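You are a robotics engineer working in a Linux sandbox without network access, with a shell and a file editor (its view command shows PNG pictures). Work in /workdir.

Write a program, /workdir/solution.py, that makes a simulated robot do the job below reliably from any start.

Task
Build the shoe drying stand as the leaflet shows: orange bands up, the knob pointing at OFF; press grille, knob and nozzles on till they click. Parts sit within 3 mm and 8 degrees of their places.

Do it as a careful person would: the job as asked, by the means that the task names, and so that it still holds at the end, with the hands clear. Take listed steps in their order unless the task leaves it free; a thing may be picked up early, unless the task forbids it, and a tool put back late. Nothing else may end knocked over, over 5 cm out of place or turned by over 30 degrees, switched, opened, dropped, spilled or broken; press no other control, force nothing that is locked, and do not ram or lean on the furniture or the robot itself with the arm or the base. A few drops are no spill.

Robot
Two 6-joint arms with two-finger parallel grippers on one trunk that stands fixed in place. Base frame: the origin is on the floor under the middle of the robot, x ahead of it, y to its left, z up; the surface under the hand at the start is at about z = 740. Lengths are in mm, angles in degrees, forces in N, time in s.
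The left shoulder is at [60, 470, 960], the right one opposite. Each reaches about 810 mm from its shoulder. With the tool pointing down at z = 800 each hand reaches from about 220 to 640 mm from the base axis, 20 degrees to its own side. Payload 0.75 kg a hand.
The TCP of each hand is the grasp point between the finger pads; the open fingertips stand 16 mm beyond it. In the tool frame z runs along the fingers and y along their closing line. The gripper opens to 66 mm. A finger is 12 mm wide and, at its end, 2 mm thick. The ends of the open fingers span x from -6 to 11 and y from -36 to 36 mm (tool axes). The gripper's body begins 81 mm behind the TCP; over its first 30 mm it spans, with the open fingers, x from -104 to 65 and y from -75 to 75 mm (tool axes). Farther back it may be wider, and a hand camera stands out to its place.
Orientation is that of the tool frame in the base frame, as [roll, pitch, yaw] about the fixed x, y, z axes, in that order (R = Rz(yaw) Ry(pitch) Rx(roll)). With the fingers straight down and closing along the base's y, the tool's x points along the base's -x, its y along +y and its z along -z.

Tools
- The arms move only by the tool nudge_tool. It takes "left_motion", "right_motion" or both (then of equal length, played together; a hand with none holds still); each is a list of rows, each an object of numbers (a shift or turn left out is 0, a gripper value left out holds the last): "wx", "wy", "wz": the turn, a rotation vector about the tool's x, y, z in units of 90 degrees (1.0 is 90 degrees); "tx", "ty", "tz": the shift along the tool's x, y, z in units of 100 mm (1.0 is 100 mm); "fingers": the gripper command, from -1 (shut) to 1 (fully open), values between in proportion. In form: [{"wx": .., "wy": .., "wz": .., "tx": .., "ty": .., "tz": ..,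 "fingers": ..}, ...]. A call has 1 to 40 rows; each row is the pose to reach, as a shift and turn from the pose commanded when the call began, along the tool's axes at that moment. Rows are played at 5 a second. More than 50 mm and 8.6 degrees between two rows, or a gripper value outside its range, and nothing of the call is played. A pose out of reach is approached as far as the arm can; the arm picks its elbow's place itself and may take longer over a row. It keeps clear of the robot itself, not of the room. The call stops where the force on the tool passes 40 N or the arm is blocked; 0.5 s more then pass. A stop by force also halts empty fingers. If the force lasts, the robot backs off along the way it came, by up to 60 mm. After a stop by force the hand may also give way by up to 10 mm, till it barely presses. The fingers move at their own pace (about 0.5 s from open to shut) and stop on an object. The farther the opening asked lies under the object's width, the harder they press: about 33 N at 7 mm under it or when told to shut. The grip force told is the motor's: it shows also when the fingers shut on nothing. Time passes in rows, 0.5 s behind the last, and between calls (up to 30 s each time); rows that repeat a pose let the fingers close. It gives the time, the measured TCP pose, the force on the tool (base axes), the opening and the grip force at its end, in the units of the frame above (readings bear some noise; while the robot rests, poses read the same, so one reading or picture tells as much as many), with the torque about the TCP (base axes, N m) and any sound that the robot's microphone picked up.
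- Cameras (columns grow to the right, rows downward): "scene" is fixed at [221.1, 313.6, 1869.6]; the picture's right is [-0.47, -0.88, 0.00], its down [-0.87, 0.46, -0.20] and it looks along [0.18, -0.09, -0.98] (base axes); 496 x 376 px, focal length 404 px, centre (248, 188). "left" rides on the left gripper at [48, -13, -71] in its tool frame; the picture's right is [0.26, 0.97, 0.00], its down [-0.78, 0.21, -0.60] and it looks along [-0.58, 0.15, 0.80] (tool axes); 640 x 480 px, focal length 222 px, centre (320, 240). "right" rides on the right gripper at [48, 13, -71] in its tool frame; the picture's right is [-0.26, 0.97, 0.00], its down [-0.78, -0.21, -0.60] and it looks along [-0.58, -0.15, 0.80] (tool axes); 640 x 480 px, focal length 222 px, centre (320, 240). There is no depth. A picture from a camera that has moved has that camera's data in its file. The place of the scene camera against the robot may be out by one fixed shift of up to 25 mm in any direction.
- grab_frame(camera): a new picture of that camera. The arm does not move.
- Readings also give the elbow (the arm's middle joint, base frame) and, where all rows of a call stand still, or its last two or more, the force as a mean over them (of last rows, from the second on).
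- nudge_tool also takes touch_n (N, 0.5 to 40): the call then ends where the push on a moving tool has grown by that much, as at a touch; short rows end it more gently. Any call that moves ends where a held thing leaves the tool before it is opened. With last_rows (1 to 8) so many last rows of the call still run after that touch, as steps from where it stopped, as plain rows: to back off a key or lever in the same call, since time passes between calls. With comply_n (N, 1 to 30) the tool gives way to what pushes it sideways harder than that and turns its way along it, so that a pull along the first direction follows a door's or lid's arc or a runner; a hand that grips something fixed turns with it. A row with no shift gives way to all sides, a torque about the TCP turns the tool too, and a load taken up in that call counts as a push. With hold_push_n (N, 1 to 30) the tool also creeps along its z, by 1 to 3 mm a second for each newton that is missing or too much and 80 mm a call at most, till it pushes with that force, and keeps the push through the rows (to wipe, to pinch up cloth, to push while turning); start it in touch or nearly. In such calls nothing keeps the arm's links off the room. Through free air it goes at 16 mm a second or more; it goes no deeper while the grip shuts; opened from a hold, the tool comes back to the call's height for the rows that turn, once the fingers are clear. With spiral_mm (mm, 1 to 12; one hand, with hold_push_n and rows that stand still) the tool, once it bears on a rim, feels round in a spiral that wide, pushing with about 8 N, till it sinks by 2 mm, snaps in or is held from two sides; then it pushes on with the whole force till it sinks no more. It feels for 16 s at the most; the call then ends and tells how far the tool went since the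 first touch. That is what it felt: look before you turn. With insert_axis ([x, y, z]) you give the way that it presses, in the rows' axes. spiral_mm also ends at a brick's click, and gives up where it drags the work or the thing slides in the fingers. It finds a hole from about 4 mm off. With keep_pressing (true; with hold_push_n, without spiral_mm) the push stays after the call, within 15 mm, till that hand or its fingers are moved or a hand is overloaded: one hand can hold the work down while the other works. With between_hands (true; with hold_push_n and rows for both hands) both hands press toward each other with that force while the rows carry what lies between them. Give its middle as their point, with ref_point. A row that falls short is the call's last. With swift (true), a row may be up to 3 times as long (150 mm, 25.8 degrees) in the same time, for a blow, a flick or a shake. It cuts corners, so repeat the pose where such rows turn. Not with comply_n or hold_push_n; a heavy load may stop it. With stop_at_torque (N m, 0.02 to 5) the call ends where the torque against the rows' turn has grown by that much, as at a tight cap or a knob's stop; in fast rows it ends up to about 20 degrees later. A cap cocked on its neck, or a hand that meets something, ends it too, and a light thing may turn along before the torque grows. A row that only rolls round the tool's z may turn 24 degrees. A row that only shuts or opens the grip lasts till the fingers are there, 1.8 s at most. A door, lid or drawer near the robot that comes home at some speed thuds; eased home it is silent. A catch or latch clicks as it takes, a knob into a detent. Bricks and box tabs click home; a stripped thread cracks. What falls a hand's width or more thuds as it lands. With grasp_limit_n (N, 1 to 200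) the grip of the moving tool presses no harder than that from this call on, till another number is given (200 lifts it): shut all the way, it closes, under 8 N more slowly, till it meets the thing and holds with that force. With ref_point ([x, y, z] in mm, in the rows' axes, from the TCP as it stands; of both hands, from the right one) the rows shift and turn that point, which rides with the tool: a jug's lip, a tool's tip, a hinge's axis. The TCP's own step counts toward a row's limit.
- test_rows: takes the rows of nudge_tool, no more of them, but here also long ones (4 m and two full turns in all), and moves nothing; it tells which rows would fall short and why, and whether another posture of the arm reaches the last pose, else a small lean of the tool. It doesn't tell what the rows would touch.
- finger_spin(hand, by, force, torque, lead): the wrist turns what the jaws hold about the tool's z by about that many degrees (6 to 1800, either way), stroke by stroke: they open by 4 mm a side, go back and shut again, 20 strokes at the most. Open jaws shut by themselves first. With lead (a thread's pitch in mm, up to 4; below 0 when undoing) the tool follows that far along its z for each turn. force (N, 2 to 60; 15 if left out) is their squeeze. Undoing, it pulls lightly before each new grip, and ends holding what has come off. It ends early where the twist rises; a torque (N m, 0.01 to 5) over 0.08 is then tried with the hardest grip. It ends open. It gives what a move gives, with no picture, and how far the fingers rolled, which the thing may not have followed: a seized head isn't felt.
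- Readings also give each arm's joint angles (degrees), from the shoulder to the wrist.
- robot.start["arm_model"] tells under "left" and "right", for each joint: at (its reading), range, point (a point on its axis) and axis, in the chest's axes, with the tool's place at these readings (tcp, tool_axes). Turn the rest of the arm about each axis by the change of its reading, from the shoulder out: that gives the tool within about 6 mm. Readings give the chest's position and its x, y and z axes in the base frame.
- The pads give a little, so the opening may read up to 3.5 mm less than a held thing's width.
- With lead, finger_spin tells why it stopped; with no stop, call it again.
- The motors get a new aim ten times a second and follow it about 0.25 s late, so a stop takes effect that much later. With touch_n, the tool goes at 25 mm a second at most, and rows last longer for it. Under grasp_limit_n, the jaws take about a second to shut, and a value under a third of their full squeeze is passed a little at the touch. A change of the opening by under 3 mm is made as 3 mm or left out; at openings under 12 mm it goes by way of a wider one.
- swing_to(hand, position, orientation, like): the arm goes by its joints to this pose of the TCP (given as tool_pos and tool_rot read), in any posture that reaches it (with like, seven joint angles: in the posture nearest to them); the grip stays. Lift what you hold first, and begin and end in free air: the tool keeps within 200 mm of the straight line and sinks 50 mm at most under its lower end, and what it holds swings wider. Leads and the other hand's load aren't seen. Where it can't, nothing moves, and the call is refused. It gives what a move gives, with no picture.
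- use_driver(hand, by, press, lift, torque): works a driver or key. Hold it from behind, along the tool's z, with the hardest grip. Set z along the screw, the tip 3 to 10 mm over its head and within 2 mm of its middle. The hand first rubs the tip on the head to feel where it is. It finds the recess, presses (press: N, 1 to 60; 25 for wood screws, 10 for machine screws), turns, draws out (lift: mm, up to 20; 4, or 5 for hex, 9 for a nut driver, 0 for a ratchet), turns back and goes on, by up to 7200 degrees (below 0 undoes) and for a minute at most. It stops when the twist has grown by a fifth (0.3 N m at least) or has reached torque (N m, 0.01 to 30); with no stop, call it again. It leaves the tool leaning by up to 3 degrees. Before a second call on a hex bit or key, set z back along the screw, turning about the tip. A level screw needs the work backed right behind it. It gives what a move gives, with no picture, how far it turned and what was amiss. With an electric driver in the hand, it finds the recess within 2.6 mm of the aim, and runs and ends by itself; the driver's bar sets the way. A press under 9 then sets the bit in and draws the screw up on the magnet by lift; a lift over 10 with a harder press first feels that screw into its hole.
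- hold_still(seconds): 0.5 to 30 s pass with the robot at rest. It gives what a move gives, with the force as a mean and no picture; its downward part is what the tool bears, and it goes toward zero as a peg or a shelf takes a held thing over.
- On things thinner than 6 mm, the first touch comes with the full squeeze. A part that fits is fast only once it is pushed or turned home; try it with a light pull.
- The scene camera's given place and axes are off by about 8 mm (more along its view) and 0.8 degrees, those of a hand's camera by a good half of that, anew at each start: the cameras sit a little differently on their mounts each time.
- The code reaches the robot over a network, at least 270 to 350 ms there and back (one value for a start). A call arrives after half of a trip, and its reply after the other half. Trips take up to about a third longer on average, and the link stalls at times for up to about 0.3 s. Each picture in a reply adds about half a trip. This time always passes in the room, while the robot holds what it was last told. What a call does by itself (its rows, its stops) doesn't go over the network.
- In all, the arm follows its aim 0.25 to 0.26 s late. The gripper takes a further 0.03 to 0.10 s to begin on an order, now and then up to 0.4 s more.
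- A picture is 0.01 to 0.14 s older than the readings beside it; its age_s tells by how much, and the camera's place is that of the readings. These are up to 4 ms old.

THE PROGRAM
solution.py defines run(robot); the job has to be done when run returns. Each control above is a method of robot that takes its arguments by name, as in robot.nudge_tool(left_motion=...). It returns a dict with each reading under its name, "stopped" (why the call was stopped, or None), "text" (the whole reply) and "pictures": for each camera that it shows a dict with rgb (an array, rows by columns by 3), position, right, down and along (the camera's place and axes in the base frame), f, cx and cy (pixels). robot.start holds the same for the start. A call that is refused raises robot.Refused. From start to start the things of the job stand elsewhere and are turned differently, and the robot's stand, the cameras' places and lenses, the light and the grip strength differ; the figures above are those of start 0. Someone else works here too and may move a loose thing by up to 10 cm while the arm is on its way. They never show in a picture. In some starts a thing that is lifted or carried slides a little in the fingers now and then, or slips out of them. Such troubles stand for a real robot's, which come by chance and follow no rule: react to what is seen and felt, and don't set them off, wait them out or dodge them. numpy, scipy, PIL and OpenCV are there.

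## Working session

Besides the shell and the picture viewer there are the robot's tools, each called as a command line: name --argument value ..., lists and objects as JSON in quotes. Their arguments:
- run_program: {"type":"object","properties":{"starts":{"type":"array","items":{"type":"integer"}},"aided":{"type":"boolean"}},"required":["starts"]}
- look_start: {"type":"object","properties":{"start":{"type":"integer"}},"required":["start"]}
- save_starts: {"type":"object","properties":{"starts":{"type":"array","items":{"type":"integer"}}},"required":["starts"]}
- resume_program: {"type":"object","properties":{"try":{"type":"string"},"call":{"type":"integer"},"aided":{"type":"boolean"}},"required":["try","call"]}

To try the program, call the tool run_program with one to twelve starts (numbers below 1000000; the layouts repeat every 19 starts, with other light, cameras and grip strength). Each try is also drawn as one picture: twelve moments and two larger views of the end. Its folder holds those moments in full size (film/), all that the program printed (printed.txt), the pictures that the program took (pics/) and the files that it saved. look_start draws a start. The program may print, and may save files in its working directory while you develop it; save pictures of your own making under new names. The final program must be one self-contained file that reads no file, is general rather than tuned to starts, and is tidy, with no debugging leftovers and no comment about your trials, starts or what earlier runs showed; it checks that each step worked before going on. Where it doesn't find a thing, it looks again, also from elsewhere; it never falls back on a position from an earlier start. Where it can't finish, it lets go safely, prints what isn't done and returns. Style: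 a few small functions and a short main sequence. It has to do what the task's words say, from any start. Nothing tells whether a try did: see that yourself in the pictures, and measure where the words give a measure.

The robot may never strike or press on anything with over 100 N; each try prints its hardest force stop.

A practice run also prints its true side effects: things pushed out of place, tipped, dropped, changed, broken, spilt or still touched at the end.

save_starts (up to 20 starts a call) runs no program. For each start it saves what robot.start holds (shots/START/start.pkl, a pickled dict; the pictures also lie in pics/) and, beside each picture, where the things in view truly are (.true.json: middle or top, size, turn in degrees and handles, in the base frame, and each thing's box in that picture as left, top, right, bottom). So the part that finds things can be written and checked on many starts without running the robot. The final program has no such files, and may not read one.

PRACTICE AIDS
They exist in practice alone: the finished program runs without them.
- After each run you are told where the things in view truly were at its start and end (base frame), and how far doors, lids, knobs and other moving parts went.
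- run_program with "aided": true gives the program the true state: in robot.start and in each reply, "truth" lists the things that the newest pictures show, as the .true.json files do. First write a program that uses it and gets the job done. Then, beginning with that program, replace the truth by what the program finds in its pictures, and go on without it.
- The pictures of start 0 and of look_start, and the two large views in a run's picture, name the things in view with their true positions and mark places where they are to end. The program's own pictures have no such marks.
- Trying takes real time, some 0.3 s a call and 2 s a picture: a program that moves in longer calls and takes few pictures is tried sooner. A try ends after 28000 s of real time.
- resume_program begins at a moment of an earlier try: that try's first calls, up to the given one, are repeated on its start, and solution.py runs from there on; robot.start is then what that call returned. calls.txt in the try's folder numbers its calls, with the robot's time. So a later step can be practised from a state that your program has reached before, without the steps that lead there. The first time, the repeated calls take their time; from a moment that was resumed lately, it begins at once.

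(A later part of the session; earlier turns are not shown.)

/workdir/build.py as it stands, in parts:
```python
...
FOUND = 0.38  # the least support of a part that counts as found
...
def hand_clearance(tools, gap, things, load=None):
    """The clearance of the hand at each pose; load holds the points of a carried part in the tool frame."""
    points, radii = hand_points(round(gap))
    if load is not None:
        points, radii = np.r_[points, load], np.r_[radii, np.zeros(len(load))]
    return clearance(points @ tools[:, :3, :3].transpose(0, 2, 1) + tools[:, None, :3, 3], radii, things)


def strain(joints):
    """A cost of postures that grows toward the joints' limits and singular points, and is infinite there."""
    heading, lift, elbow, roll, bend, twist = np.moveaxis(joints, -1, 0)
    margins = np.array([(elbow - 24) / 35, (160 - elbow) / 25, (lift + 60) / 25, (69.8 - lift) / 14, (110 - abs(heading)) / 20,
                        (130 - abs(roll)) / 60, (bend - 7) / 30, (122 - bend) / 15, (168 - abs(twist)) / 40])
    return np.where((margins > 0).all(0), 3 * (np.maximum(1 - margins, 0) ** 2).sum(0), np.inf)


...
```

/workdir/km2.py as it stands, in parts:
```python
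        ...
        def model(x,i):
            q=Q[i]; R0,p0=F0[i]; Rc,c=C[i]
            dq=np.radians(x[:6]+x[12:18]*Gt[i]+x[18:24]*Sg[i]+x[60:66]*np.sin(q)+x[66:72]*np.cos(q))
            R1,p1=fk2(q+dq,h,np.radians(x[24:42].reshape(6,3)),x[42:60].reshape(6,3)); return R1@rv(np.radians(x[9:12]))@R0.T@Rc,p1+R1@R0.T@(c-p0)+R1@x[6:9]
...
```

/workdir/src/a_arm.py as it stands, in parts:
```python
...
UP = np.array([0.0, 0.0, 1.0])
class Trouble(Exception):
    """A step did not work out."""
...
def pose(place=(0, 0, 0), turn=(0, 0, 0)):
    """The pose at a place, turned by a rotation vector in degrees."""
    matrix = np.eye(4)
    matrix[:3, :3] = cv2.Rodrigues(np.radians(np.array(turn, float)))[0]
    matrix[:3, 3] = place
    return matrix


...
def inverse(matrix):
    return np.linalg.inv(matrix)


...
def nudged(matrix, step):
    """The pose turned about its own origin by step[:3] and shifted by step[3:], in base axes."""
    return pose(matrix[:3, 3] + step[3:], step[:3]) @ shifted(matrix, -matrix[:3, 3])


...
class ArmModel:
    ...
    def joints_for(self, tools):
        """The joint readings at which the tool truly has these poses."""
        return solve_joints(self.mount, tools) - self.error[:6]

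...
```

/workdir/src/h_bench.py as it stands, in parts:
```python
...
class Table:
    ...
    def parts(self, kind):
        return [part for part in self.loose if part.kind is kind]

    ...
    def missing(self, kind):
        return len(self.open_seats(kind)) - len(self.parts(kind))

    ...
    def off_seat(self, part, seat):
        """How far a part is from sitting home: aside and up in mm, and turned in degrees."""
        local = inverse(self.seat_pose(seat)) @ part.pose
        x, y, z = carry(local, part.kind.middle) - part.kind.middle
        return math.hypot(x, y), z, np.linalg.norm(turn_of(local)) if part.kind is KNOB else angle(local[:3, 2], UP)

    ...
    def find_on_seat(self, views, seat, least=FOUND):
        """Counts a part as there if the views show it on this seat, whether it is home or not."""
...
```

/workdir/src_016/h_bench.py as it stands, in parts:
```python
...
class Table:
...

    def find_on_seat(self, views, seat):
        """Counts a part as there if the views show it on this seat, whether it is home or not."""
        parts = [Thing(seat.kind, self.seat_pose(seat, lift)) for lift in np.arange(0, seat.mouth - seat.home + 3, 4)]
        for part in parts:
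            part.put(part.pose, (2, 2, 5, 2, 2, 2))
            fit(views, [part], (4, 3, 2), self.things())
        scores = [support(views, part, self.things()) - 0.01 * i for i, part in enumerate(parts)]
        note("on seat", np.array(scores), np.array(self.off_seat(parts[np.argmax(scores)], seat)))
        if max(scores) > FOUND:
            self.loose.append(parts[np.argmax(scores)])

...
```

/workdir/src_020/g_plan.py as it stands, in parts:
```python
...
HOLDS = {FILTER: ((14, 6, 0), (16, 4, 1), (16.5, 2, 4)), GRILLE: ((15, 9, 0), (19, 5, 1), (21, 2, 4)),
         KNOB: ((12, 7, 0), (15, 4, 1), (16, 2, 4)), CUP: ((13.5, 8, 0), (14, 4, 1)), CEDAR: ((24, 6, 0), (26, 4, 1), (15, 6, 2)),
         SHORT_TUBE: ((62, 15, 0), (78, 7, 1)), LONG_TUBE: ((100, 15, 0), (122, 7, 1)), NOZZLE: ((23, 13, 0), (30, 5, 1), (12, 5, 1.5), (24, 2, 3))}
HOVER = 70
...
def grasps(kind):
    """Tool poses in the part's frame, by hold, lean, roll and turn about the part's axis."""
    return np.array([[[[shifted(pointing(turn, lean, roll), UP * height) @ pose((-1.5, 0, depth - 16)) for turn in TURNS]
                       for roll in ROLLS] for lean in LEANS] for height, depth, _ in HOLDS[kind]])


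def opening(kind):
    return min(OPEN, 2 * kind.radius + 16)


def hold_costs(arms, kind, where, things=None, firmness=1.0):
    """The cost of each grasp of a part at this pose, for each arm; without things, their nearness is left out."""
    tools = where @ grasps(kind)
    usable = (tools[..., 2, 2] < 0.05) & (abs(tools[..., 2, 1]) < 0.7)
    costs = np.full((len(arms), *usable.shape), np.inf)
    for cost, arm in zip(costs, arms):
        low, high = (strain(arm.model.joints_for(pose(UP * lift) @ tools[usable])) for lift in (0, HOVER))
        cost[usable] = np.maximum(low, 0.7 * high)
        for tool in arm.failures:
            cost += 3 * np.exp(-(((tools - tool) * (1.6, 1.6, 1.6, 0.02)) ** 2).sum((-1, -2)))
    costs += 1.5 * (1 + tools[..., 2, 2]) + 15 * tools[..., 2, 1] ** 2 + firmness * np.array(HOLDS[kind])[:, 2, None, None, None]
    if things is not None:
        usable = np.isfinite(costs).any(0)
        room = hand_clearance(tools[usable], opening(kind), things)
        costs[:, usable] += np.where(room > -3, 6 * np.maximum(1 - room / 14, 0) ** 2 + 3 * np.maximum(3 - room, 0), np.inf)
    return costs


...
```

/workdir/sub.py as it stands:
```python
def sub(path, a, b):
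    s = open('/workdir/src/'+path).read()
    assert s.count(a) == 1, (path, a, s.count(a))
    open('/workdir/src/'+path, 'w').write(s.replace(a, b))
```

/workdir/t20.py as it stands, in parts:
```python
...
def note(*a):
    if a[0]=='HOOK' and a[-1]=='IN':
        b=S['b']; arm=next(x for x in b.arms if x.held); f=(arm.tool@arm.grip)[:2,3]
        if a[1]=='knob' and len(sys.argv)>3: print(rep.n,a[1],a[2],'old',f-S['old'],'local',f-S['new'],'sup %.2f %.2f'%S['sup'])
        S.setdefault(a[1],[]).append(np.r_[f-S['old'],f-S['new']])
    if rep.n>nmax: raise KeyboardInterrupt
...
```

```bash
cd /workdir; cat src/h_bench.py src/i_work.py
```

```text
# ---------------------------------------------------------------- the table

class Seat(NamedTuple):
    """A part's place on the base: the height of its foot where it first meets the rim, and when it is home."""
    kind: Kind
    place: tuple
    mouth: float
    home: float


TUBES, TUBE_FOOT = (SHORT_TUBE, SHORT_TUBE, LONG_TUBE, LONG_TUBE), DECK + 4
TUBE_TOPS = [(place, TUBE_FOOT + kind.height) for place, kind in zip(SPIGOTS, TUBES)]
SEATS = [Seat(FILTER, WELL, 54, DECK), Seat(GRILLE, WELL, 54, DECK), Seat(KNOB, SHAFT, 58, DECK + 1),
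         *(Seat(CUP, place, SPIGOT_TOP, DECK) for place in SPIGOTS),
         *(Seat(kind, place, SPIGOT_TOP, TUBE_FOOT) for place, kind in zip(SPIGOTS, TUBES)),
         *(Seat(CEDAR, place, top, top - 15.3) for place, top in TUBE_TOPS),
         *(Seat(NOZZLE, place, top, top - 17.5) for place, top in TUBE_TOPS)]
OFF = -90  # the way from the shaft to the word OFF, in the base's own frame
PLAINEST_FIRST = (CUP, LONG_TUBE, FILTER, KNOB, CEDAR, NOZZLE, SHORT_TUBE, GRILLE)
# Where each hand looks from: x, y, z, heading, lean and roll.
OUTLOOKS = {"left": ((310, 640, 980, 30, 0, 40), (330, 700, 990, 20, 0, 0), (470, 750, 980, -30, 20, 140),
                     (520, 640, 980, 10, 15, -75), (400, 480, 970, 0, -10, 60), (490, 380, 980, -30, 25, -110),
                     (540, 400, 980, -10, 10, -140), (300, 330, 990, -60, 15, -20), (440, 230, 950, 10, 20, 10),
                     (380, 60, 990, -50, 0, -50), (480, 300, 950, -70, 20, 30), (540, 130, 970, -35, 30, 140)),
            "right": ((300, -290, 990, 20, 0, 0), (330, -230, 980, -40, 25, -140), (520, -230, 980, 25, 15, 70),
                      (400, -90, 970, 45, -10, -70), (530, -70, 980, 40, 25, -140), (490, -20, 950, 20, 30, -30),
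                      (440, 80, 970, 55, 35, 10), (290, 30, 990, 65, 15, 70), (380, 20, 970, 80, 20, 150),
                      (450, -150, 950, 70, 20, 30))}


class Table:
    """What is known of the things on the table."""

    def __init__(self, views):
        self.stand = calibrate(views)
        self.leaflet, self.loose, self.seated, self.blanks, self.stale = find_leaflet(views, self.stand), [], {}, [], False
        for kind in PLAINEST_FIRST:
            self.search(views, kind, ["lying" if kind is NOZZLE else "upright"], [0])
        rim = faces(np.array([thing.middle[:2] for thing in self.things(self.leaflet)]))
        spots = grid((300, 640), (-330, 700), 30, 0).reshape(-1, 3)
        self.spots = spots[(spots[:, :2] @ rim[:, :2].T + rim[:, 2]).max(1) < 25]

    def things(self, *but):
        return [thing for thing in (self.stand, self.leaflet, *self.loose, *self.seated.values()) if thing not in but]

    def parts(self, kind):
        return [part for part in self.loose if part.kind is kind]

    def open_seats(self, kind):
        return [seat for seat in SEATS if seat.kind is kind and seat not in self.seated]

    def missing(self, kind):
        return len(self.open_seats(kind)) - len(self.parts(kind))

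    def seat_pose(self, seat, lift=0):
        return self.stand.pose @ pose((*seat.place, seat.home + lift), (0, 0, OFF))

    def off_seat(self, part, seat):
        """How far a part is from sitting home: aside and up in mm, and turned in degrees."""
        local = inverse(self.seat_pose(seat)) @ part.pose
        x, y, z = carry(local, part.kind.middle) - part.kind.middle
        return math.hypot(x, y), z, np.linalg.norm(turn_of(local)) if part.kind is KNOB else angle(local[:3, 2], UP)

    def on_seat(self, part, seat):
        aside, up, turn = self.off_seat(part, seat)
        return aside < 5 and up < seat.mouth - seat.home - 3 and turn < 15

    def doubt(self, part):
        """Far from the base, or where a close look found nothing, a candidate is less likely to be real."""
        far = max(math.dist(part.middle, self.stand.middle) - 520, 0)
        return far / 500 + 0.2 * sum(math.dist(part.middle, place) < 25 for place in self.blanks)

    def search(self, views, kind, ways, floors):
        if self.missing(kind):
            known = self.things()
            found = [(score - 0.05 * ways.index(way), part) for way in ways for floor in floors
                     for score, part in candidates(views, kind, way, known, floor)]
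            self.loose += choose_best(found, self.missing(kind), known, self.doubt)
            note("search", kind.name, np.array(sorted((s for s, _ in found), reverse=True)[:7]), self.missing(kind))

    def find_on_seat(self, views, seat, least=FOUND):
        """Counts a part as there if the views show it on this seat, whether it is home or not."""
        parts = [Thing(seat.kind, self.seat_pose(seat, lift)) for lift in np.arange(0, seat.mouth - seat.home + 3, 4)]
        for part in parts:
            part.put(part.pose, (2, 2, 5, 2, 2, 2))
        scores = [fit_closely(views, part, (4, 3, 2), self.things()) - 0.02 * i for i, part in enumerate(parts)]
        note("on seat", np.array(scores), np.array(self.off_seat(parts[np.argmax(scores)], seat)))
        if max(scores) > least:
            self.loose.append(parts[np.argmax(scores)])

    def refit_stand(self, views, seat, reaches=(8, 6, 4, 2)):
        """Fits the base, with all that sits on it, to the views; what is at the seat counts threefold."""
        parts = [part for part in (self.stand, *self.seated.values()) if part.kind is not NOZZLE]
        patches = [(carry(inverse(self.stand.pose) @ part.pose, points), colour) for part in parts for points, colour in part.kind.patches]
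        patches += 2 * [patch for patch in patches if math.dist(patch[0].mean(0)[:2], seat.place) < 10]
        whole = Thing(Kind("stand", patches, [BOX]), self.stand.pose)
        whole.put(whole.pose, np.multiply((0, 0, 0.7, 2, 2, 0), (reaches[0] / 8) ** 2), self.stand.pose @ pose((*seat.place, 0)))
        fit(views, [whole], reaches, self.things())
        self.stand.put(whole.pose)
        for seat, part in self.seated.items():
            part.put(self.seat_pose(seat))
        note("stand", whole.error[2:5], support(views, whole, self.things()))

    def take_stock(self, views, seat):
        """Finds the base again, keeps the loose parts that are still where they were, and searches for the others."""
        found = max(find_stand(views), key=lambda stand: stand.pose[:3, 0] @ self.stand.pose[:3, 0])
        note("base again", support(views, found), support(views, self.stand), (found.pose - self.stand.pose)[:2, 3])
        if support(views, found) > support(views, self.stand) + 0.1:
            self.stand.put(found.pose)
        self.refit_stand(views, seat, (15, 10, 6, 4, 2))
        self.stale = False
        self.loose = [part for part in self.loose if support(nearest(views, part.middle, 5), part, self.things()) > FOUND - 0.1]
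        if self.missing(seat.kind) and not any(self.on_seat(part, seat) for part in self.parts(seat.kind)):
            self.find_on_seat(nearest(views, self.seat_pose(seat)[:3, 3], 6), seat)
        for kind in PLAINEST_FIRST:
            self.search(views, kind, ["upright", "lying", "upside down"], [0, DECK])

# ---------------------------------------------------------------- the work

class Hook(NamedTuple):
    """How a part is led in. Tilted, it comes down off centre and is swept back at a height over the mouth, so that
    its low edge catches the rim. Start and sweep count toward the low side. From the depth on it is in."""
    tilt: float
    start: float
    sweep: float
    height: float
    depth: float = 3.2


HOOKS = {FILTER: Hook(9, -4, 2.5, 0), GRILLE: Hook(12, 5, -3, 1), KNOB: Hook(20, 5.5, -3.5, -1.3),
         CUP: Hook(10, 4, -2.5, -0.3), SHORT_TUBE: Hook(10, 4, -2.5, -0.3), LONG_TUBE: Hook(10, 4, -2.5, -0.3),
         CEDAR: Hook(10, -3.5, 2.5, 0), NOZZLE: Hook(12.5, 6, -7, 0.2, 2.3)}
ASIDES = (0, 0, 1.3, -1.3, 2.4, -2.4, 0)
# The parts that click, and how far over home they begin to resist.
SNUG = {GRILLE: 1.5, KNOB: 1, NOZZLE: 6}


class Builder:
    """What the arms do on the table."""

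    def __init__(self, robot):
        self.arms, self.table, self.rounds, self.origin = [Arm(robot, side) for side in REST], None, 0, None
        self.presses = {seat: [] for seat in SEATS}  # for each time a part was pressed there, whether it felt home

    def obstacles(self, arm):
        return self.table.things(arm.held) if self.table else []

    def travel(self, arm, tool, **more):
        load = carry(arm.grip, arm.held.kind.corners) if arm.held else None
        arm.follow(route(arm.model, arm.tool, tool, arm.gap if arm.held else OPEN, self.obstacles(arm), load), **more)

    def rest(self, arm):
        if math.dist(arm.tool[:3, 3], REST[arm.side][:3, 3]) > 80:
            self.travel(arm, REST[arm.side])

    def look_around(self):
        """Takes pictures of the whole table, from other places in each round."""
        views, aside = [], carry(spin(140 * self.rounds), np.array([35 * (self.rounds > 0), 0, 0]))
        self.rounds += 1
        for arm, other in (self.arms, self.arms[::-1]):
            self.rest(other)
            for *place, heading, lean, roll in OUTLOOKS[arm.side]:
                tools = np.array([shifted(pointing(heading, lean, roll), place + aside + UP * lift) for lift in range(0, 160, 20)])
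                with suppress(Trouble):
                    self.travel(arm, tools[np.argmax(hand_clearance(tools, OPEN, self.obstacles(arm)) > 30)], fingers=1.0)
                    views.append(arm.look())
        return views

    def survey(self):
        for arm in self.arms[::-1]:
            arm.swing(REST[arm.side])
        self.table = Table(self.look_around())

    def choose(self, seat):
        """The part for a seat: one that is on it already, else the one that leaves the shortest ways."""
        table = self.table
        if table.stale or table.missing(seat.kind):
            table.take_stock(self.look_around(), seat)
        parts = table.parts(seat.kind)
        if not parts:
            raise Trouble(f"no {seat.kind.name} is in sight")
        ways = [[math.dist(table.seat_pose(other)[:2, 3], part.middle[:2]) ** 2 for part in parts] for other in table.open_seats(seat.kind)]
        return next((part for part in parts if table.on_seat(part, seat)), parts[linear_sum_assignment(ways)[1][0]])

    def next_move(self, part, seat):
        table = self.table
        move = plan(self.arms, part, table.seat_pose(seat, 8), table.things(part), table.spots)
        note("=====", part.kind.name, move.arm.side, move.final, move.cost, angle(-(part.pose @ move.grasp)[:3, 2], UP), angle(-(move.goal @ move.grasp)[:3, 2], UP))
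        if not np.isfinite(move.cost):
            raise Trouble(f"no grasp of the {part.kind.name} leads to its place")
        move.arm.failures += [part.pose @ move.grasp, move.goal @ move.grasp]
        return move

    def lose(self, part, why):
        self.table.loose.remove(part)
        raise Trouble(f"the {part.kind.name} {why}")

    def pick(self, move):
        arm, part, kind = move.arm, move.part, move.part.kind
        self.rest(self.arms[arm is self.arms[0]])
        self.travel(arm, drawn_back(part.pose @ move.grasp, HOVER), fingers=gripper_value(opening(kind)))
        for height in (25, 0):
            view, turns = arm.look(), kind is KNOB or abs(part.pose[2, 2]) < 0.9
            part.put(part.pose, (0, 0, 10 * turns, 5, 5, 0))
            score = fit_closely([view], part, (6, 4, 2), self.table.things())
            note("refit", part.error[2:5], score)
            rival = settle([view], kind, [part.pose], self.table.things(part))[0] if score < FOUND else 0
            if score < max(0.1, rival - 0.15) or np.linalg.norm(part.error[2:5]) > 10:
                self.lose(part, "is not where it was")
            arm.glide(drawn_back(part.pose @ move.grasp, height), speed=0.3 + height / 100)
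            arm.home_in(drawn_back(part.pose @ move.grasp, height), 1.7 + height / 15, 3)
        miss = (arm.tool - part.pose @ move.grasp)[:3, 3]
        arm.set_fingers(0)
        note("closed", miss, arm.gap)
        if not arm.pinches(kind):
            self.lose(part, "was missed by the fingers")
        grip = inverse(arm.tool) @ part.pose
        arm.held, arm.grip, self.origin = part, shifted(grip, (0, -carry(grip, kind.middle)[1], 0)), part.pose

    def measure_grip(self, arm):
        """Finds how the part sits between the fingers, also if it has slid; gives the picture."""
        view, part, things = arm.look(), arm.held, self.obstacles(arm)
        if not arm.pinches(part.kind):
            raise Trouble(f"the {part.kind.name} has slipped")
        best = -1, arm.grip
        for slide, pivot in product((0, -6, 6), (0, -12, 12, -25, 25)):
            part.put(shifted(arm.tool @ pose(turn=(0, pivot, 0)) @ arm.grip, UP * slide),
                     (1.5, 5, 1.5 + 3 * (part.kind is KNOB), 3, 1.5, 3), arm.tool)
            score = fit_closely([view], part, (10, 7, 5, 3, 2), things) - 0.06 * bool(slide or pivot)
            best = max(best, (score, inverse(arm.tool) @ part.pose), key=lambda pair: pair[0])
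            if score > (0.75 if part.kind is NOZZLE else 0.55):
                break
        change = best[1] @ inverse(arm.grip)
        note("in hand", turn_of(change), change[:3, 3], best[0], slide, pivot)
        arm.grip = best[1]
        part.put(arm.tool @ arm.grip)
        return view

    def let_go(self, arm):
        """Opens the fingers round the part, rises and gives a picture of it."""
        kind, arm.held = arm.held.kind, None
        arm.set_fingers(opening(kind))
        arm.glide(drawn_back(arm.tool, HOVER), speed=1)
        return arm.look()

    def put_down(self, arm, where):
        part = arm.held
        self.travel(arm, shifted(where @ inverse(arm.grip), UP * 30))
        self.measure_grip(arm)
        arm.glide(shifted(where @ inverse(arm.grip), -UP), speed=0.25)
        part.put(shifted(where, (arm.tool @ arm.grip - where)[:3, 3] * (1, 1, 0)))
        view = self.let_go(arm)
        fit([view], [part], (8, 5, 3, 2), self.table.things())
        note("rests", part.error[2:5], support([view], part, self.table.things()))

    def hook_pose(self, arm, seat, turn, way, aside, height, along=0.0, share=1.0):
        """The tool's pose that holds the part at a height over the mouth, off centre, with a share of its tilt."""
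        foot, across = self.table.seat_pose(seat, seat.mouth - seat.home + height) @ turn, np.cross(UP, way)
        return nudged(foot, np.r_[share * HOOKS[seat.kind].tilt * across, along * way + aside * across]) @ inverse(arm.grip)

    def tilt_way(self, arm, seat, turn):
        """The way to tilt the part: toward or from the shoulder, where the arm is stiff, if there is room for that."""
        inward, swings = (arm.model.shoulder - self.table.seat_pose(seat))[:3, 3] * (1, 1, 0), np.arange(-180, 180, 20)
        ways = [carry(spin(swing), inward / np.linalg.norm(inward)) for swing in swings]
        tools = np.array([self.hook_pose(arm, seat, turn, way, 0, -3, share=share) for share in (1, 0) for way in ways])
        room = hand_clearance(tools, arm.gap, self.obstacles(arm)).reshape(2, -1).min(0)
        costs = strain(arm.model.joints_for(tools)).reshape(2, -1).max(0) + np.where(room > -1.5, np.maximum(6 - room, 0), np.inf)
        best = np.argmin(costs + 4 * np.sin(np.radians(swings)) ** 2)
        note("tilt", swings[best], costs[best], room[best])
        if np.isinf(costs[best]):
            raise Trouble(f"the {seat.kind.name} is held badly")
        return ways[best]

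    def lead_in(self, arm, seat, turn):
        """Hooks the tilted part over the rim of its seat and rights it, each time a little aside, till it is in."""
        def foot():  # dev
            d = (arm.tool @ arm.grip - self.table.seat_pose(seat, seat.mouth - seat.home))[:3, 3]  # dev
            return np.array([d @ way, d @ np.cross(UP, way), d[2]]).round(1)  # dev
        _, start, sweep, height, depth = HOOKS[seat.kind]
        for aside in ASIDES:
            way = self.tilt_way(arm, seat, turn)
            at = partial(self.hook_pose, arm, seat, turn, way, aside)
            self.travel(arm, at(26))
            self.table.refit_stand([self.measure_grip(arm)], seat)
            arm.glide(at(20, 0.3 * start), at(10, 0.3 * start), at(6, start), speed=0.25)
            a = foot()  # dev
            arm.glide(at(height + 0.5, start), at(height, sweep), speed=0.1)
            b = foot()  # dev
            arm.glide(at(height - 2.8, 0.8 * sweep, 0.7), at(-6, 0.4 * sweep, 0.1), at(-7, 0, 0), speed=0.2)
            note("HOOK", seat.kind.name, aside, a, b, foot(), "IN" if foot()[2] < -depth else "FAIL")
            if (arm.tool @ arm.grip)[2, 3] < TABLE + seat.mouth - depth:
                return
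            arm.glide(shifted(arm.tool, UP * 14), speed=0.4)
        self.table.stale = True
        raise Trouble(f"the {seat.kind.name} does not go in")

    def push_home(self, arm, seat):
        """Presses harder and harder till the part clicks, or is as low as it should be; tells whether it got there."""
        def proud():
            return (arm.tool @ arm.grip)[2, 3] - TABLE - seat.home

        snaps = arm.snaps
        with suppress(Trouble):
            arm.glide(shifted(arm.tool, -UP * max(proud() - SNUG.get(seat.kind, 0), 0)), speed=0.2)
            note("down", proud())
            for force in (16, 22, 27, 32, 32) if seat.kind in SNUG else (5, 10, 16):
                arm.press(force)
                note("pressed", force, arm.snaps > snaps, proud())
                if arm.snaps > snaps or seat.kind not in SNUG and proud() < 2.3:
                    return True
        return arm.snaps > snaps

    def put_on(self, part, seat):
        """Brings a part to its seat, by way of other spots if need be, presses it home and looks at it."""
        for _ in range(6):
            move = self.next_move(part, seat)
            self.pick(move)
            if move.final:
                break
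            self.put_down(move.arm, move.goal)
            del move.arm.failures[-2:]
        else:
            raise Trouble(f"the {part.kind.name} cannot be brought to its place")
        arm, snaps = move.arm, move.arm.snaps
        if not self.table.on_seat(part, seat):
            self.lead_in(arm, seat, inverse(self.table.seat_pose(seat, 8)) @ move.goal)
        self.origin = None
        del arm.failures[-2:]
        self.presses[seat].append(arm.snaps > snaps or self.push_home(arm, seat))
        part.put(arm.tool @ arm.grip)
        view = self.let_go(arm)
        self.table.loose.remove(part)
        self.table.find_on_seat([view], seat, FOUND - 0.18 * self.presses[seat][-1])

    def sits_home(self, part, seat):
        """Seen from above, a part's height is vague; so the picture decides alone only where pressing has not."""
        presses, (aside, up, turn) = self.presses[seat], self.table.off_seat(part, seat)
        if presses and presses[-1]:
            return aside < 5 and up < 6.5 and turn < 7
        return aside < 3.5 and up < 2.8 and turn < 7 and len(presses) > 2 * (seat.kind in SNUG)

    def free_hands(self):
        """After trouble: puts back what is still held, opens the hands and draws them up."""
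        for arm in self.arms:
            if arm.held and arm.pinches(arm.held.kind) and self.origin is not None:
                with suppress(Trouble):
                    arm.glide(shifted(arm.tool, UP * 30))
                    self.put_down(arm, self.origin)
            if arm.held:
                self.table.loose.remove(arm.held)
                arm.held = None
            with suppress(Trouble):
                arm.set_fingers(max(arm.gap + 16, 50))
                arm.glide(raised(arm.model, arm.tool, min(arm.tool[2, 3] + 90, 1060)))
                if arm.stopped:
                    arm.swing(tool_reading(arm.reply, arm.side))

    def mount(self, seat):
        """Goes on till a part is seen home on the seat."""
        table = self.table
        for _ in range(8):
            try:
                part = self.choose(seat)
                if self.sits_home(part, seat):
                    table.loose.remove(part)
                    table.seated[seat] = Thing(seat.kind, table.seat_pose(seat))
                    return
                self.put_on(part, seat)
                if any(arm.stopped for arm in self.arms):
                    self.free_hands()
            except Trouble as trouble:
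                note("TROUBLE", trouble)
                print(f"Trying again: {trouble}.")
                self.free_hands()
        raise Trouble(f"a {seat.kind.name} could not be fitted")


def run(robot):
    builder, done = Builder(robot), 0
    try:
        builder.survey()
        for seat in SEATS:
            builder.mount(seat)
            done += 1
        print("The stand is built.")
    except Trouble as trouble:
        print(f"Stopped: {trouble}. Not fitted: {', '.join(seat.kind.name for seat in SEATS[done:])}.")
    for arm in builder.arms:
        with suppress(Trouble):
            builder.rest(arm)
```

```bash
cd /workdir; cat dev/head.py dev/full.py t8.py rep.py lib.py sub.py
```

```text
import pickle, glob, time
np.set_printoptions(linewidth=200, suppress=True, precision=2)
ALLK={k.name:k for k in (CUP,CEDAR,FILTER,KNOB,GRILLE,SHORT_TUBE,LONG_TUBE,NOZZLE,STAND,LEAFLET)}
class Recorder:
    def __init__(self, robot):
        self.robot, self.start, self.Refused, self.n = robot, robot.start, robot.Refused, 0; self.t = 0
        self.f = open('rec.pkl', 'wb'); pickle.dump(robot.start, self.f)
    def __getattr__(self, name):
        def call(**kw):
            r = getattr(self.robot, name)(**kw); self.n += 1; self.t = r.get('t') or self.t
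            x = ' | '.join(l for l in r['text'].split('\n') if not l.startswith(('left_', 'right_', 'chest', 't:')) and "joints allow" not in l and not l.startswith("stops so far"))
            if x and name != 'grab_frame': note('   >>', x[:300])
            pickle.dump((name, kw, r), self.f); self.f.flush()
            return r
        return call
REC = [None]; LOG = [None]
def note(*a):
    r = REC[0]
    if LOG[0] is None: LOG[0] = open('log.txt', 'w')
    print(*((r.n, 't%.0f' % r.t) if r else ()), *(('%.2f' % x) if isinstance(x, float) else x for x in a), flush=True, file=LOG[0])
main = run
def run(robot):
    REC[0] = Recorder(robot); main(REC[0])
# planner simulation on surveyed worlds
from lib import *
import build as B
def table_for(k):
    arms,T=world(k); t=Table.__new__(Table); t.stand=[x for x in T if x.kind is STAND][0]; t.leaflet=[x for x in T if x.kind is LEAFLET][0]
    t.loose=[x for x in T if x.kind not in(STAND,LEAFLET)]; t.seated={}; t.stale=False
    rim = faces(np.array([thing.middle[:2] for thing in t.things(t.leaflet)])); spots = grid((300, 640), (-330, 700), 30, 0).reshape(-1, 3)
    t.spots = spots[(spots[:, :2] @ rim[:, :2].T + rim[:, 2]).max(1) < 25]
    b=Builder(FakeRobot(k)); b.arms=arms; b.table=t; return b
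if __name__=='__main__':
  for k in map(int,sys.argv[1:]):
    b=table_for(k); t=b.table; t0=time.time(); o=''
    for seat in SEATS:
        part=b.choose(seat); kind=part.kind; o+=' '+kind.name[:3]
        for rep in range(4):
            try:
                m=b.next_move(part,seat); m.arm.failures.clear(); a=m.part.pose@m.grasp; g=m.goal@m.grasp
                room=hand_clearance(a[None],opening(m.part.kind),t.things(m.part))[0]
                o+='%s%s%s%s'%('' if m.part is part else '<'+m.part.kind.name[:3]+'>',m.arm.side[0].upper(),'' if m.final else '>','(%.0f,r%.0f)'%(m.cost,room) if m.cost>5 or room<7 else '')
                if m.cost>7 or room<6:
                    pc=hold_costs(b.arms,kind,part.pose,t.things(part)); free=hold_costs(b.arms,kind,part.pose); early=hold_costs(b.arms,kind,part.pose,[t.stand,t.leaflet]); sc=hold_costs(b.arms,kind,t.seat_pose(seat,8),t.things(part),2.5)
                    print(k,'   ',kind.name,part.middle[:2].round(),'cost %.1f pick %.1f bare %.1f free %.1f seat %.1f'%(m.cost,pc.min(),early.min(),free.min(),sc.min()),'lean %.0f'%angle(-a[:3,2],UP),'tilt %.2f'%a[2,1],'room %.1f'%room,[x.kind.name for x in t.things(part) if hand_clearance(a[None],opening(kind),[x])[0]<=room+1 and room<12][:3],'drop room %.1f'%hand_clearance(g[None],opening(kind),t.things(part))[0])
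                route(m.arm.model,REST[m.arm.side],shifted(a,UP*HOVER),66,t.things())
                route(m.arm.model,a,shifted(g,UP*45),2*m.part.kind.radius,t.things(m.part),carry(inverse(m.grasp),m.part.kind.corners))
            except Trouble as e:
                o+='[!!%s %s]'%(str(e)[:20],part.middle[:2].round()); break
            m.part.put(m.goal)
            if m.final: break
        t.loose.remove(part); t.seated[seat]=Thing(kind,t.seat_pose(seat))
    print(k,'%.0fs'%(time.time()-t0),o,flush=True)
import sys,glob,re
# compact report of runs: rep.py 014
for d in sorted(glob.glob('/workdir/runs/%s*'%sys.argv[1])):
    L=open(d+'/log.txt').read().split('\n'); out=''; 
    for l in L:
        w=l.split()
        if len(w)<3: continue
        if w[2]=='=====': 
            i=w.index('left') if 'left' in w else w.index('right'); out+=' %s%s%s'%(w[3][:3],w[i][0].upper(),'' if w[i+1]=='True' else '>')
        elif w[2]=='HOOK': out+='+' if w[-1]=='IN' else 'x'
        elif w[2]=='pressed': out+='!' if w[4]=='True' else '.'
        elif w[2]=='TROUBLE': out+=' [%s: %s]'%(w[0],' '.join(w[3:])[:70])
        elif w[2]=='>>' and 'snap' not in l: out+=' {%s: %s}'%(w[0],' '.join(w[3:])[:60])
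        elif w[2]=='search' and int(w[0])>60: out+=' S'
    print(d.split('/')[-1],L[-2].split()[1],out,'||',open(d+'/printed.txt').read().strip().split('\n')[-1][:150])
import os; os.environ['OMP_NUM_THREADS']='1'; os.environ['OPENBLAS_NUM_THREADS']='1'
import glob,pickle,json,time,sys
open('/workdir/build.py','w').write(''.join(open(f).read() for f in sorted(glob.glob('/workdir/%s/*.py'%os.environ.get('SRC','src')))))
from build import *
from tools import sheet
cv2.setNumThreads(1)
np.set_printoptions(linewidth=220,suppress=True,precision=2)
KINDS={'drip cup':CUP,'short air tube':SHORT_TUBE,'long air tube':LONG_TUBE,'cedar insert':CEDAR,'air filter':FILTER,'air nozzle':NOZZLE,'drying stand base':STAND}
def survey_views(k):
    d=pickle.load(open(glob.glob('/workdir/runs/00[78]_start%d/log.pkl'%k)[0],'rb'))
    rigs={'left':ArmModel(d['start'],'left'),'right':ArmModel(d['start'],'right')}
    return rigs,[View(l['pic'],rigs[l['hand']],66) for l in d['log'][1:]]
def truth(k):
    out={}
    for f in glob.glob('/workdir/shots/%d/pics/000_*.true.json'%k):
        for t in json.load(open(f))['things']:
            kind=KINDS[t['name']]; c=np.array(t['centre'],float)
            if kind is NOZZLE: P=pose((c[0],c[1],TABLE+20.5),(0,0,t['yaw']))@pose(turn=(0,90,0))@pose(-kind.middle)
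            else: P=pose((c[0],c[1],TABLE),(0,0,t['yaw']))
            out[tuple(c)]=Thing(kind,P)
    return list(out.values())
def draw(view,things,s=1.0,edges=False,crop=None):
    im=cv2.resize(np.clip(view.rgb,0,255).astype(np.uint8),None,fx=s,fy=s,interpolation=cv2.INTER_CUBIC)
    pt=lambda U:(((U+.5)*s-.5)*16).astype(np.int32)
    cs=cv2.findContours(view.clear,cv2.RETR_LIST,cv2.CHAIN_APPROX_SIMPLE)[0]
    cv2.polylines(im,[pt(c) for c in cs],True,(255,0,255),1,cv2.LINE_AA,4)
    for t in things:
        if edges:
            S=sight(view,t,2,things)
            if S:
                for u in pt(S.pixels): cv2.circle(im,tuple(map(int,u)),14,(255,0,0),-1,cv2.LINE_AA,4)
        for P,c in t.kind.patches:
            U,z=view.project(carry(t.pose,P))
            if (z>15).sum()>3: cv2.polylines(im,[cv2.convexHull(pt(U[z>15]))],True,(0,255,0),1,cv2.LINE_AA,4)
    if crop: im=im[int(crop[1]*s):int(crop[3]*s),int(crop[0]*s):int(crop[2]*s)]
    return im
ALLK={k.name:k for k in (CUP,CEDAR,FILTER,KNOB,GRILLE,SHORT_TUBE,LONG_TUBE,NOZZLE,STAND,LEAFLET)}
class FakeRobot:
    def __init__(self,k): self.start=pickle.load(open(f'/workdir/shots/{k}/start.pkl','rb'))
def world(k):
    w=pickle.load(open(f'/workdir/worlds/{k}.pkl','rb')); r=FakeRobot(k); arms=[Arm(r,h) for h in('left','right')]
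    for a in arms: a.model.correct(w['cal'][a.side])
    return arms,[Thing(ALLK[n],P) for n,P in w['things']]
def load_rec(path):
    f=open(glob.glob('/workdir/runs/%s*/rec.pkl'%path)[0],'rb'); start=pickle.load(f); calls=[]
    while True:
        try: calls.append(pickle.load(f))
        except Exception: break
    return start,calls
def rec_views(path,k,cal=None):
    """views by call number (1-based) with the world's calibration"""
    start,calls=load_rec(path); arms,T=world(k); models={a.side:a.model for a in arms}; gap={'left':66,'right':66}; V={}
    for i,(n,kw,r) in enumerate(calls,1):
        for h in gap:
            if h+'_finger_gap' in r: gap[h]=r[h+'_finger_gap']
        if n=='grab_frame' and kw['camera']!='scene': h=kw['camera']; V[i]=View(r['pictures'][h],models[h],gap[h])
    return V,T,calls,arms
def zoom(view,point,mm,things=(),px=420,marks=()):
    u,z=view.project(point); r=mm*view.focal/z; s=px/(2*r)
    M=np.array([[s,0,px/2-s*u[0]],[0,s,px/2-s*u[1]]]); im=cv2.warpAffine(np.clip(view.rgb,0,255).astype(np.uint8),M,(px,px),flags=cv2.INTER_CUBIC)
    pt=lambda U:((U@M[:,:2].T+M[:,2])*16).astype(np.int32)
    for t in things:
        for P,c in t.kind.patches:
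            U,z=view.project(carry(t.pose,P))
            if (z>15).sum()>3: cv2.polylines(im,[cv2.convexHull(pt(U[z>15]))],True,(0,255,0),1,cv2.LINE_AA,4)
    for P in marks: cv2.polylines(im,[pt(view.project(P)[0])],True,(0,255,255),1,cv2.LINE_AA,4)
    return im
class Replay:
    """plays back a recorded run to the same program"""
    def __init__(self,path):
        self.start,self.calls=load_rec(path); self.n=0; self.Refused=RuntimeError; self.t=0
    def __getattr__(self,name):
        def call(**kw):
            if name!='grab_frame' and self.calls[self.n][0]=='grab_frame': return self.calls[self.n-1][2]
            while name=='grab_frame' and self.calls[self.n][0]!=name: self.n+=1
            n,k,r=self.calls[self.n]; self.n+=1; self.t=r.get('t',self.t); return r
        return call
import build as _b
_b.note=note=lambda *a: None
def states(run):
    d=pickle.load(open('/tmp/st_%s.pkl'%run,'rb')); start,calls=load_rec(run); M={s:ArmModel(start,s) for s in d['cal']}
    for s in M: M[s].correct(d['cal'][s])
    def view(n,gap=66):
        nm,kw,r=calls[n-1]; return View(r['pictures'][kw['camera']],M[kw['camera']],gap)
    d['survey']=[view(i+1) for i,c in enumerate(calls[:39]) if c[0]=='grab_frame']; d['view']=view; d['calls']=calls
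    return d
def surveyed(run):
    """calibration + things after the first survey of a run (cached); views by call number"""
    start,calls=load_rec(run); f='/workdir/worlds/cal_%s.pkl'%run
    M={s:ArmModel(start,s) for s in ('left','right')}; gap={'left':66,'right':66}; G={}
    for i,(n,kw,r) in enumerate(calls,1):
        for h in gap:
            if h+'_finger_gap' in r: gap[h]=r[h+'_finger_gap']
        if n=='grab_frame': G[i]=gap[kw['camera']]
    def view(n):
        nm,kw,r=calls[n-1]; return View(r['pictures'][kw['camera']],M[kw['camera']],G[n])
    first=sorted(G)[:18 if run<"021" else 22]
    if not os.path.exists(f):
        t=Table([view(n) for n in first]); pickle.dump(dict(cal={s:M[s].error for s in M},things=[(x.kind.name,x.pose) for x in t.things()]),open(f,'wb'))
        M={s:ArmModel(start,s) for s in ('left','right')}
    d=pickle.load(open(f,'rb'))
    for s in M: M[s].correct(d['cal'][s])
    class R: pass
    r=R(); r.view=view; r.models=M; r.things=[Thing(ALLK[n],P) for n,P in d['things']]; r.shots=sorted(G); r.first=first; r.calls=calls; r.start=start
    return r
def hand_cases(runs,kinds=None):
    for run in runs:
        r=surveyed(run)
        for c in pickle.load(open('/workdir/worlds/hand_%s.pkl'%run,'rb')):
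            if kinds and ALLK[c['kind']] not in kinds: continue
            c=dict(c,run=run,view=r.view(c['n']),K=ALLK[c['kind']],T=[Thing(ALLK[n],P) for n,P in c['things']],model=r.models[c['side']]); yield c
def zoom2(view,part,others,mm,px=300,reach=3):
    p=part.middle; im=zoom(view,p,mm,[part],px=px)
    u,z=view.project(p); r=mm*view.focal/z; s=px/(2*r); pt=lambda U:(((U-u)*s+px/2)*16).astype(np.int32)
    cs=cv2.findContours(view.clear,cv2.RETR_LIST,cv2.CHAIN_APPROX_NONE)[0]
    cv2.polylines(im,[pt(c[:,0].astype(float)) for c in cs],True,(255,0,255),1,cv2.LINE_AA,4)
    S=sight(view,part,reach,others)
    if S:
        for q in pt(S.pixels): cv2.circle(im,tuple(map(int,q)),22,(255,255,0),-1,cv2.LINE_AA,4)
    return im
R20=['020_start%d'%k for k in (19,22,26,29,35)]
def sub(path, a, b):
    s = open('/workdir/src/'+path).read()
    assert s.count(a) == 1, (path, a, s.count(a))
    open('/workdir/src/'+path, 'w').write(s.replace(a, b))
```

```bash
cd /workdir; cp -r src src_pre021; cat > ed1.py <<'EOF'
from sub import sub
# planning
sub('g_plan.py', '''def hold_costs(arms, kind, where, things=None, firmness=1.0):
    """The cost of each grasp of a part at this pose, for each arm; without things, their nearness is left out."""
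    tools = where @ grasps(kind)
    usable = (tools[..., 2, 2] < 0.05) & (abs(tools[..., 2, 1]) < 0.7)
    costs = np.full((len(arms), *usable.shape), np.inf)
    for cost, arm in zip(costs, arms):
        low, high = (strain(arm.model.joints_for(pose(UP * lift) @ tools[usable])) for lift in (0, HOVER))
        cost[usable] = np.maximum(low, 0.7 * high)
        for tool in arm.failures:
            cost += 3 * np.exp(-(((tools - tool) * (1.6, 1.6, 1.6, 0.02)) ** 2).sum((-1, -2)))
    costs += 1.5 * (1 + tools[..., 2, 2]) + 15 * tools[..., 2, 1] ** 2 + firmness * np.array(HOLDS[kind])[:, 2, None, None, None]
    if things is not None:
        usable = np.isfinite(costs).any(0)
        room = hand_clearance(tools[usable], opening(kind), things)
        costs[:, usable] += np.where(room > -3, 6 * np.maximum(1 - room / 14, 0) ** 2 + 3 * np.maximum(3 - room, 0), np.inf)
    return costs
''', '''def tool_costs(arms, tools, gap, things):
    """The cost of working at each tool pose, for each arm; without things, their nearness is left out."""
    low, high = (np.array([strain(arm.model.joints_for(pose(UP * lift) @ tools)) for arm in arms]) for lift in (0, HOVER))
    costs = np.maximum(low, 0.7 * high) + 1.5 * (1 + tools[:, 2, 2]) + 15 * tools[:, 2, 1] ** 2
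    if things is not None:
        usable = np.isfinite(costs).any(0)
        room = hand_clearance(tools[usable], gap, things)
        costs[:, usable] += np.where(room > -3, 6 * np.maximum(1 - room / 14, 0) ** 2 + 3 * np.maximum(3 - room, 0), np.inf)
    return costs


def hold_costs(arms, kind, where, things=None, firmness=1.0):
    """The cost of each grasp of a part at this pose, for each arm; those like one that has failed cost more."""
    tools = where @ grasps(kind)
    usable = (tools[..., 2, 2] < 0.05) & (abs(tools[..., 2, 1]) < 0.7)
    costs = np.full((len(arms), *usable.shape), np.inf)
    costs[:, usable] = tool_costs(arms, tools[usable], opening(kind), things)
    for cost, arm in zip(costs, arms):
        for tool in arm.failures:
            cost += 3 * np.exp(-(((tools - tool) * (1.6, 1.6, 1.6, 0.02)) ** 2).sum((-1, -2)))
    return costs + firmness * np.array(HOLDS[kind])[:, 2, None, None, None]


def best_turn(arm, where, things, turns=range(-180, 180, 10)):
    """The pose for the held part, turned about the upright as far as the way that it sits in the hand asks for."""
    kind = arm.held.kind
    poses = np.array([nudged(where @ pose(kind.middle), np.r_[0, 0, turn, 0, 0, 0]) @ pose(-kind.middle) for turn in turns])
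    costs = tool_costs([arm], poses @ inverse(arm.grip), opening(kind), things)[0] + np.minimum(0.1 * np.abs(turns), 3)
    note("best turn", turns[costs.argmin()], costs.min())
    if np.isinf(costs.min()):
        raise Trouble(f"the {kind.name} is held badly")
    return poses[costs.argmin()]
''')
# table
sub('h_bench.py', '''.max(1) < 25]''', '''.max(1) < -20]''')
sub('h_bench.py', '''    def on_seat(self, part, seat):''', '''    def at_seat(self, seat):
        """The loose part, if any, that is on the seat or on the base right beside it."""
        return next((part for part in self.parts(seat.kind) if self.off_seat(part, seat)[0] < 40), None)

    def on_seat(self, part, seat):''')
sub('h_bench.py', '''    def find_on_seat(self, views, seat, least=FOUND):''', '''    def find_on_seat(self, views, seat):''')
sub('h_bench.py', '''        if max(scores) > least:''', '''        if max(scores) > 0.25:''')
sub('h_bench.py', '''        if self.missing(seat.kind) and not any(self.on_seat(part, seat) for part in self.parts(seat.kind)):''', '''        if self.missing(seat.kind) and not self.at_seat(seat):''')
EOF
python ed1.py; grep -n "on seat\|pressed\|down " runs/020_start29/log.txt | tail -40 | cut -c1-170
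```

```text
178:380 t959 down 0.28
179:382 t963 pressed 5 False -1.63
180:385 t966 on seat [0.65 0.64 0.62 0.57 0.53] [1.95 2.01 0.4 ]
189:401 t1002 down -0.98
190:403 t1006 pressed 5 False -1.35
191:406 t1010 on seat [0.56 0.56 0.55 0.54 0.32] [1.08 4.28 0.24]
200:418 t1036 down -0.56
201:420 t1040 pressed 5 False -1.56
202:423 t1043 on seat [0.57 0.56 0.13 0.03 0.24] [1.33 0.7  0.22]
211:436 t1084 down 12.51
212:438 t1088 pressed 16 False 6.48
214:440 t1092 pressed 22 True 0.18
215:443 t1095 on seat [0.59 0.49 0.48 0.41 0.06 0.01] [ 0.86 -0.46  1.62]
228:497 t1256 on seat [ 0.07  0.06  0.03 -0.06 -0.09 -0.05] [ 1.05 -0.47  0.33]
244:527 t1362 down 8.09
245:529 t1366 pressed 16 False 5.48
246:531 t1370 pressed 22 False 3.82
247:533 t1374 pressed 27 False -0.70
248:535 t1378 pressed 32 False -8.70
249:537 t1382 pressed 32 False -12.61
250:540 t1385 on seat [ 0.25  0.29  0.33  0.21  0.09 -0.01] [1.01 7.78 1.18]
253:577 t1495 on seat [0.37 0.36 0.35 0.32 0.26 0.14] [0.75 1.07 0.57]
268:634 t1682 on seat [0.41 0.4  0.34 0.36 0.29 0.09] [ 1.74 -0.11  3.53]
274:645 t1732 down 0.22
275:647 t1736 pressed 16 False -3.53
277:649 t1740 pressed 22 True -10.08
278:652 t1743 on seat [0.56 0.55 0.49 0.15 0.08 0.03] [ 0.23 -0.99  1.49]
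287:733 t1994 on seat [ 0.01 -0.01 -0.03 -0.01 -0.06 -0.09] [ 0.62 -0.11  1.25]
301:752 t2075 down 8.64
302:754 t2078 pressed 16 False 5.53
304:756 t2082 pressed 22 True -0.41
305:759 t2086 on seat [ 0.41  0.42  0.37  0.14  0.06 -0.01] [0.64 2.46 0.24]
311:830 t2315 on seat [ 0.01 -0.03 -0.07 -0.05 -0.05 -0.07] [ 0.55 -0.94  1.71]
316:872 t2450 on seat [-0.01 -0.03 -0.06 -0.05 -0.06 -0.08] [1.15 0.19 0.55]
321:914 t2587 on seat [-0.   -0.04 -0.04 -0.06 -0.12 -0.11] [1.25 1.95 2.9 ]
326:956 t2724 on seat [-0.02 -0.   -0.02 -0.03 -0.04 -0.07] [0.72 4.23 1.13]
331:994 t2852 on seat [-0.02 -0.05  0.   -0.03 -0.05 -0.09] [1.65 8.27 1.73]
336:1036 t2988 on seat [ 0.03 -0.01 -0.07 -0.08 -0.1  -0.12] [ 0.36 -1.28  1.03]
341:1078 t3123 on seat [-0.01 -0.04 -0.07 -0.07 -0.08 -0.08] [ 1.78 -0.59  0.9 ]
346:1116 t3254 on seat [ 0.01 -0.   -0.03 -0.05 -0.08 -0.1 ] [1.46 2.09 1.53]
```

```bash
cd /workdir; cat t40.py t41.py t42.py | head -80; grep -h "on seat" runs/020*/log.txt runs/016*/log.txt | sed 's/.*on seat//' | python -c "
import sys,re
v=sorted(max(map(float,re.findall(r'-?[\d.]+',l.split(']')[0]))) for l in sys.stdin); print(len(v), v[:14])"
```

```text
from lib import *
from t8 import table_for
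def topview(t,arms,extra=()):
    im=np.full((760,1500,3),255,np.uint8); pt=lambda P:np.c_[950-P[:,1],P[:,0].max()*0+880-P[:,0]].astype(np.int32)
    for x in t.things():
        for P,c in x.kind.patches: cv2.polylines(im,[cv2.convexHull(pt(carry(x.pose,P)))],True,(0,0,0),1)
        cv2.putText(im,x.kind.name[:5],tuple(map(int,pt(x.middle[None])[0]+(15,-15))),0,.45,(200,0,0))
    for a in arms:
        for r in (600,700,760): cv2.circle(im,tuple(map(int,pt(a.model.shoulder[None,:3,3])[0])),r,(0,160,0),1)
    for s in pt(t.spots): cv2.circle(im,tuple(map(int,s)),1,(0,0,255))
    for P in extra:
        for s in pt(P): cv2.circle(im,tuple(map(int,s)),1,(255,0,255))
    return im
if __name__=='__main__':
    b=table_for(12); t=b.table; ex=[]
    for kind in (FILTER,KNOB):
        p=t.parts(kind)[0]; c=hold_costs(b.arms,kind,p.pose); ok=np.isfinite(c); print(kind.name,p.middle,'free min',c.min((1,2,3,4)),ok.sum())
        idx=np.argwhere(ok); tools=np.array([p.pose@grasps(kind)[tuple(i[1:])] for i in idx]); room=hand_clearance(tools,opening(kind),t.things(p),10)
        for j in np.argsort(-room)[:6]: print('  ',idx[j],LEANS[idx[j][2]],'cost %.1f room %.1f'%(c[tuple(idx[j])],room[j]),b.arms[idx[j][0]].model.joints_for(tools[j]).round(),[(x.kind.name,round(float(hand_clearance(tools[j][None],opening(kind),[x],10)[0]),1)) for x in t.things(p) if hand_clearance(tools[j][None],opening(kind),[x],40)[0]<8])
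        ex.append(carry(tools[np.argmax(room)],hand_points(round(opening(kind)))[0]))
    cv2.imwrite('/tmp/a.png',topview(t,b.arms,ex)[...,::-1])
from lib import *
from t8 import table_for
b=table_for(int(sys.argv[1])); t=b.table
for p in t.loose:
    if not any(math.dist(p.middle[:2],eval(a))<15 for a in sys.argv[2:]): continue
    kind=p.kind; oth=[t.stand,t.leaflet] if os.environ.get('BARE') else t.things(p)
    c=hold_costs(b.arms,kind,p.pose); full=hold_costs(b.arms,kind,p.pose,oth); ok=np.isfinite(c); print(kind.name,p.middle,'free min',c.min((1,2,3,4)),ok.sum(),full.min())
    idx=np.argwhere(ok); tools=np.array([p.pose@grasps(kind)[tuple(i[1:])] for i in idx]); room=hand_clearance(tools,opening(kind),oth)
    for j in [*np.argsort(full[ok])[:3],*np.argsort(-room)[:3]]: print('  ',idx[j],LEANS[idx[j][2]],'tilt %.2f cost %.1f %.1f room %.1f'%(tools[j][2,1],c[tuple(idx[j])],full[tuple(idx[j])],room[j]),b.arms[idx[j][0]].model.joints_for(tools[j]).round(),[(x.kind.name,round(float(r),1)) for x in oth if (r:=hand_clearance(shifted(tools[j],0*UP)[None],opening(kind),[x])[0])<min(8,hand_clearance(tools[j][None],opening(kind),[])[0])])
from lib import *
from t8 import table_for
b=table_for(12); t=b.table
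for kind,gone in ((KNOB,(FILTER,GRILLE)),(FILTER,())):
  p=t.parts(kind)[0]; oth=[x for x in t.things(p,t.stand) if x.kind not in gone]; print(kind.name,'cols dy',list(range(-45,46,15)))
  for dx in (15,0,-10,-15,-20,-30,-40,-48):
    row=''
    for dy in range(-45,46,15):
        s=Thing(STAND,shifted(t.stand.pose,(dx,dy,0))); gap=min(s.distance(carry(x.pose,x.kind.corners)).min() for x in oth+[p] if x.kind is not LEAFLET)
        row+=' %5.1f/%3.0f'%(hold_costs(b.arms,kind,p.pose,oth+[s]).min(),gap)
    print('%4d'%dx,row)
220 [-0.01, -0.01, -0.0, -0.0, 0.0, 0.01, 0.01, 0.01, 0.02, 0.02, 0.03, 0.03, 0.04, 0.04]
```

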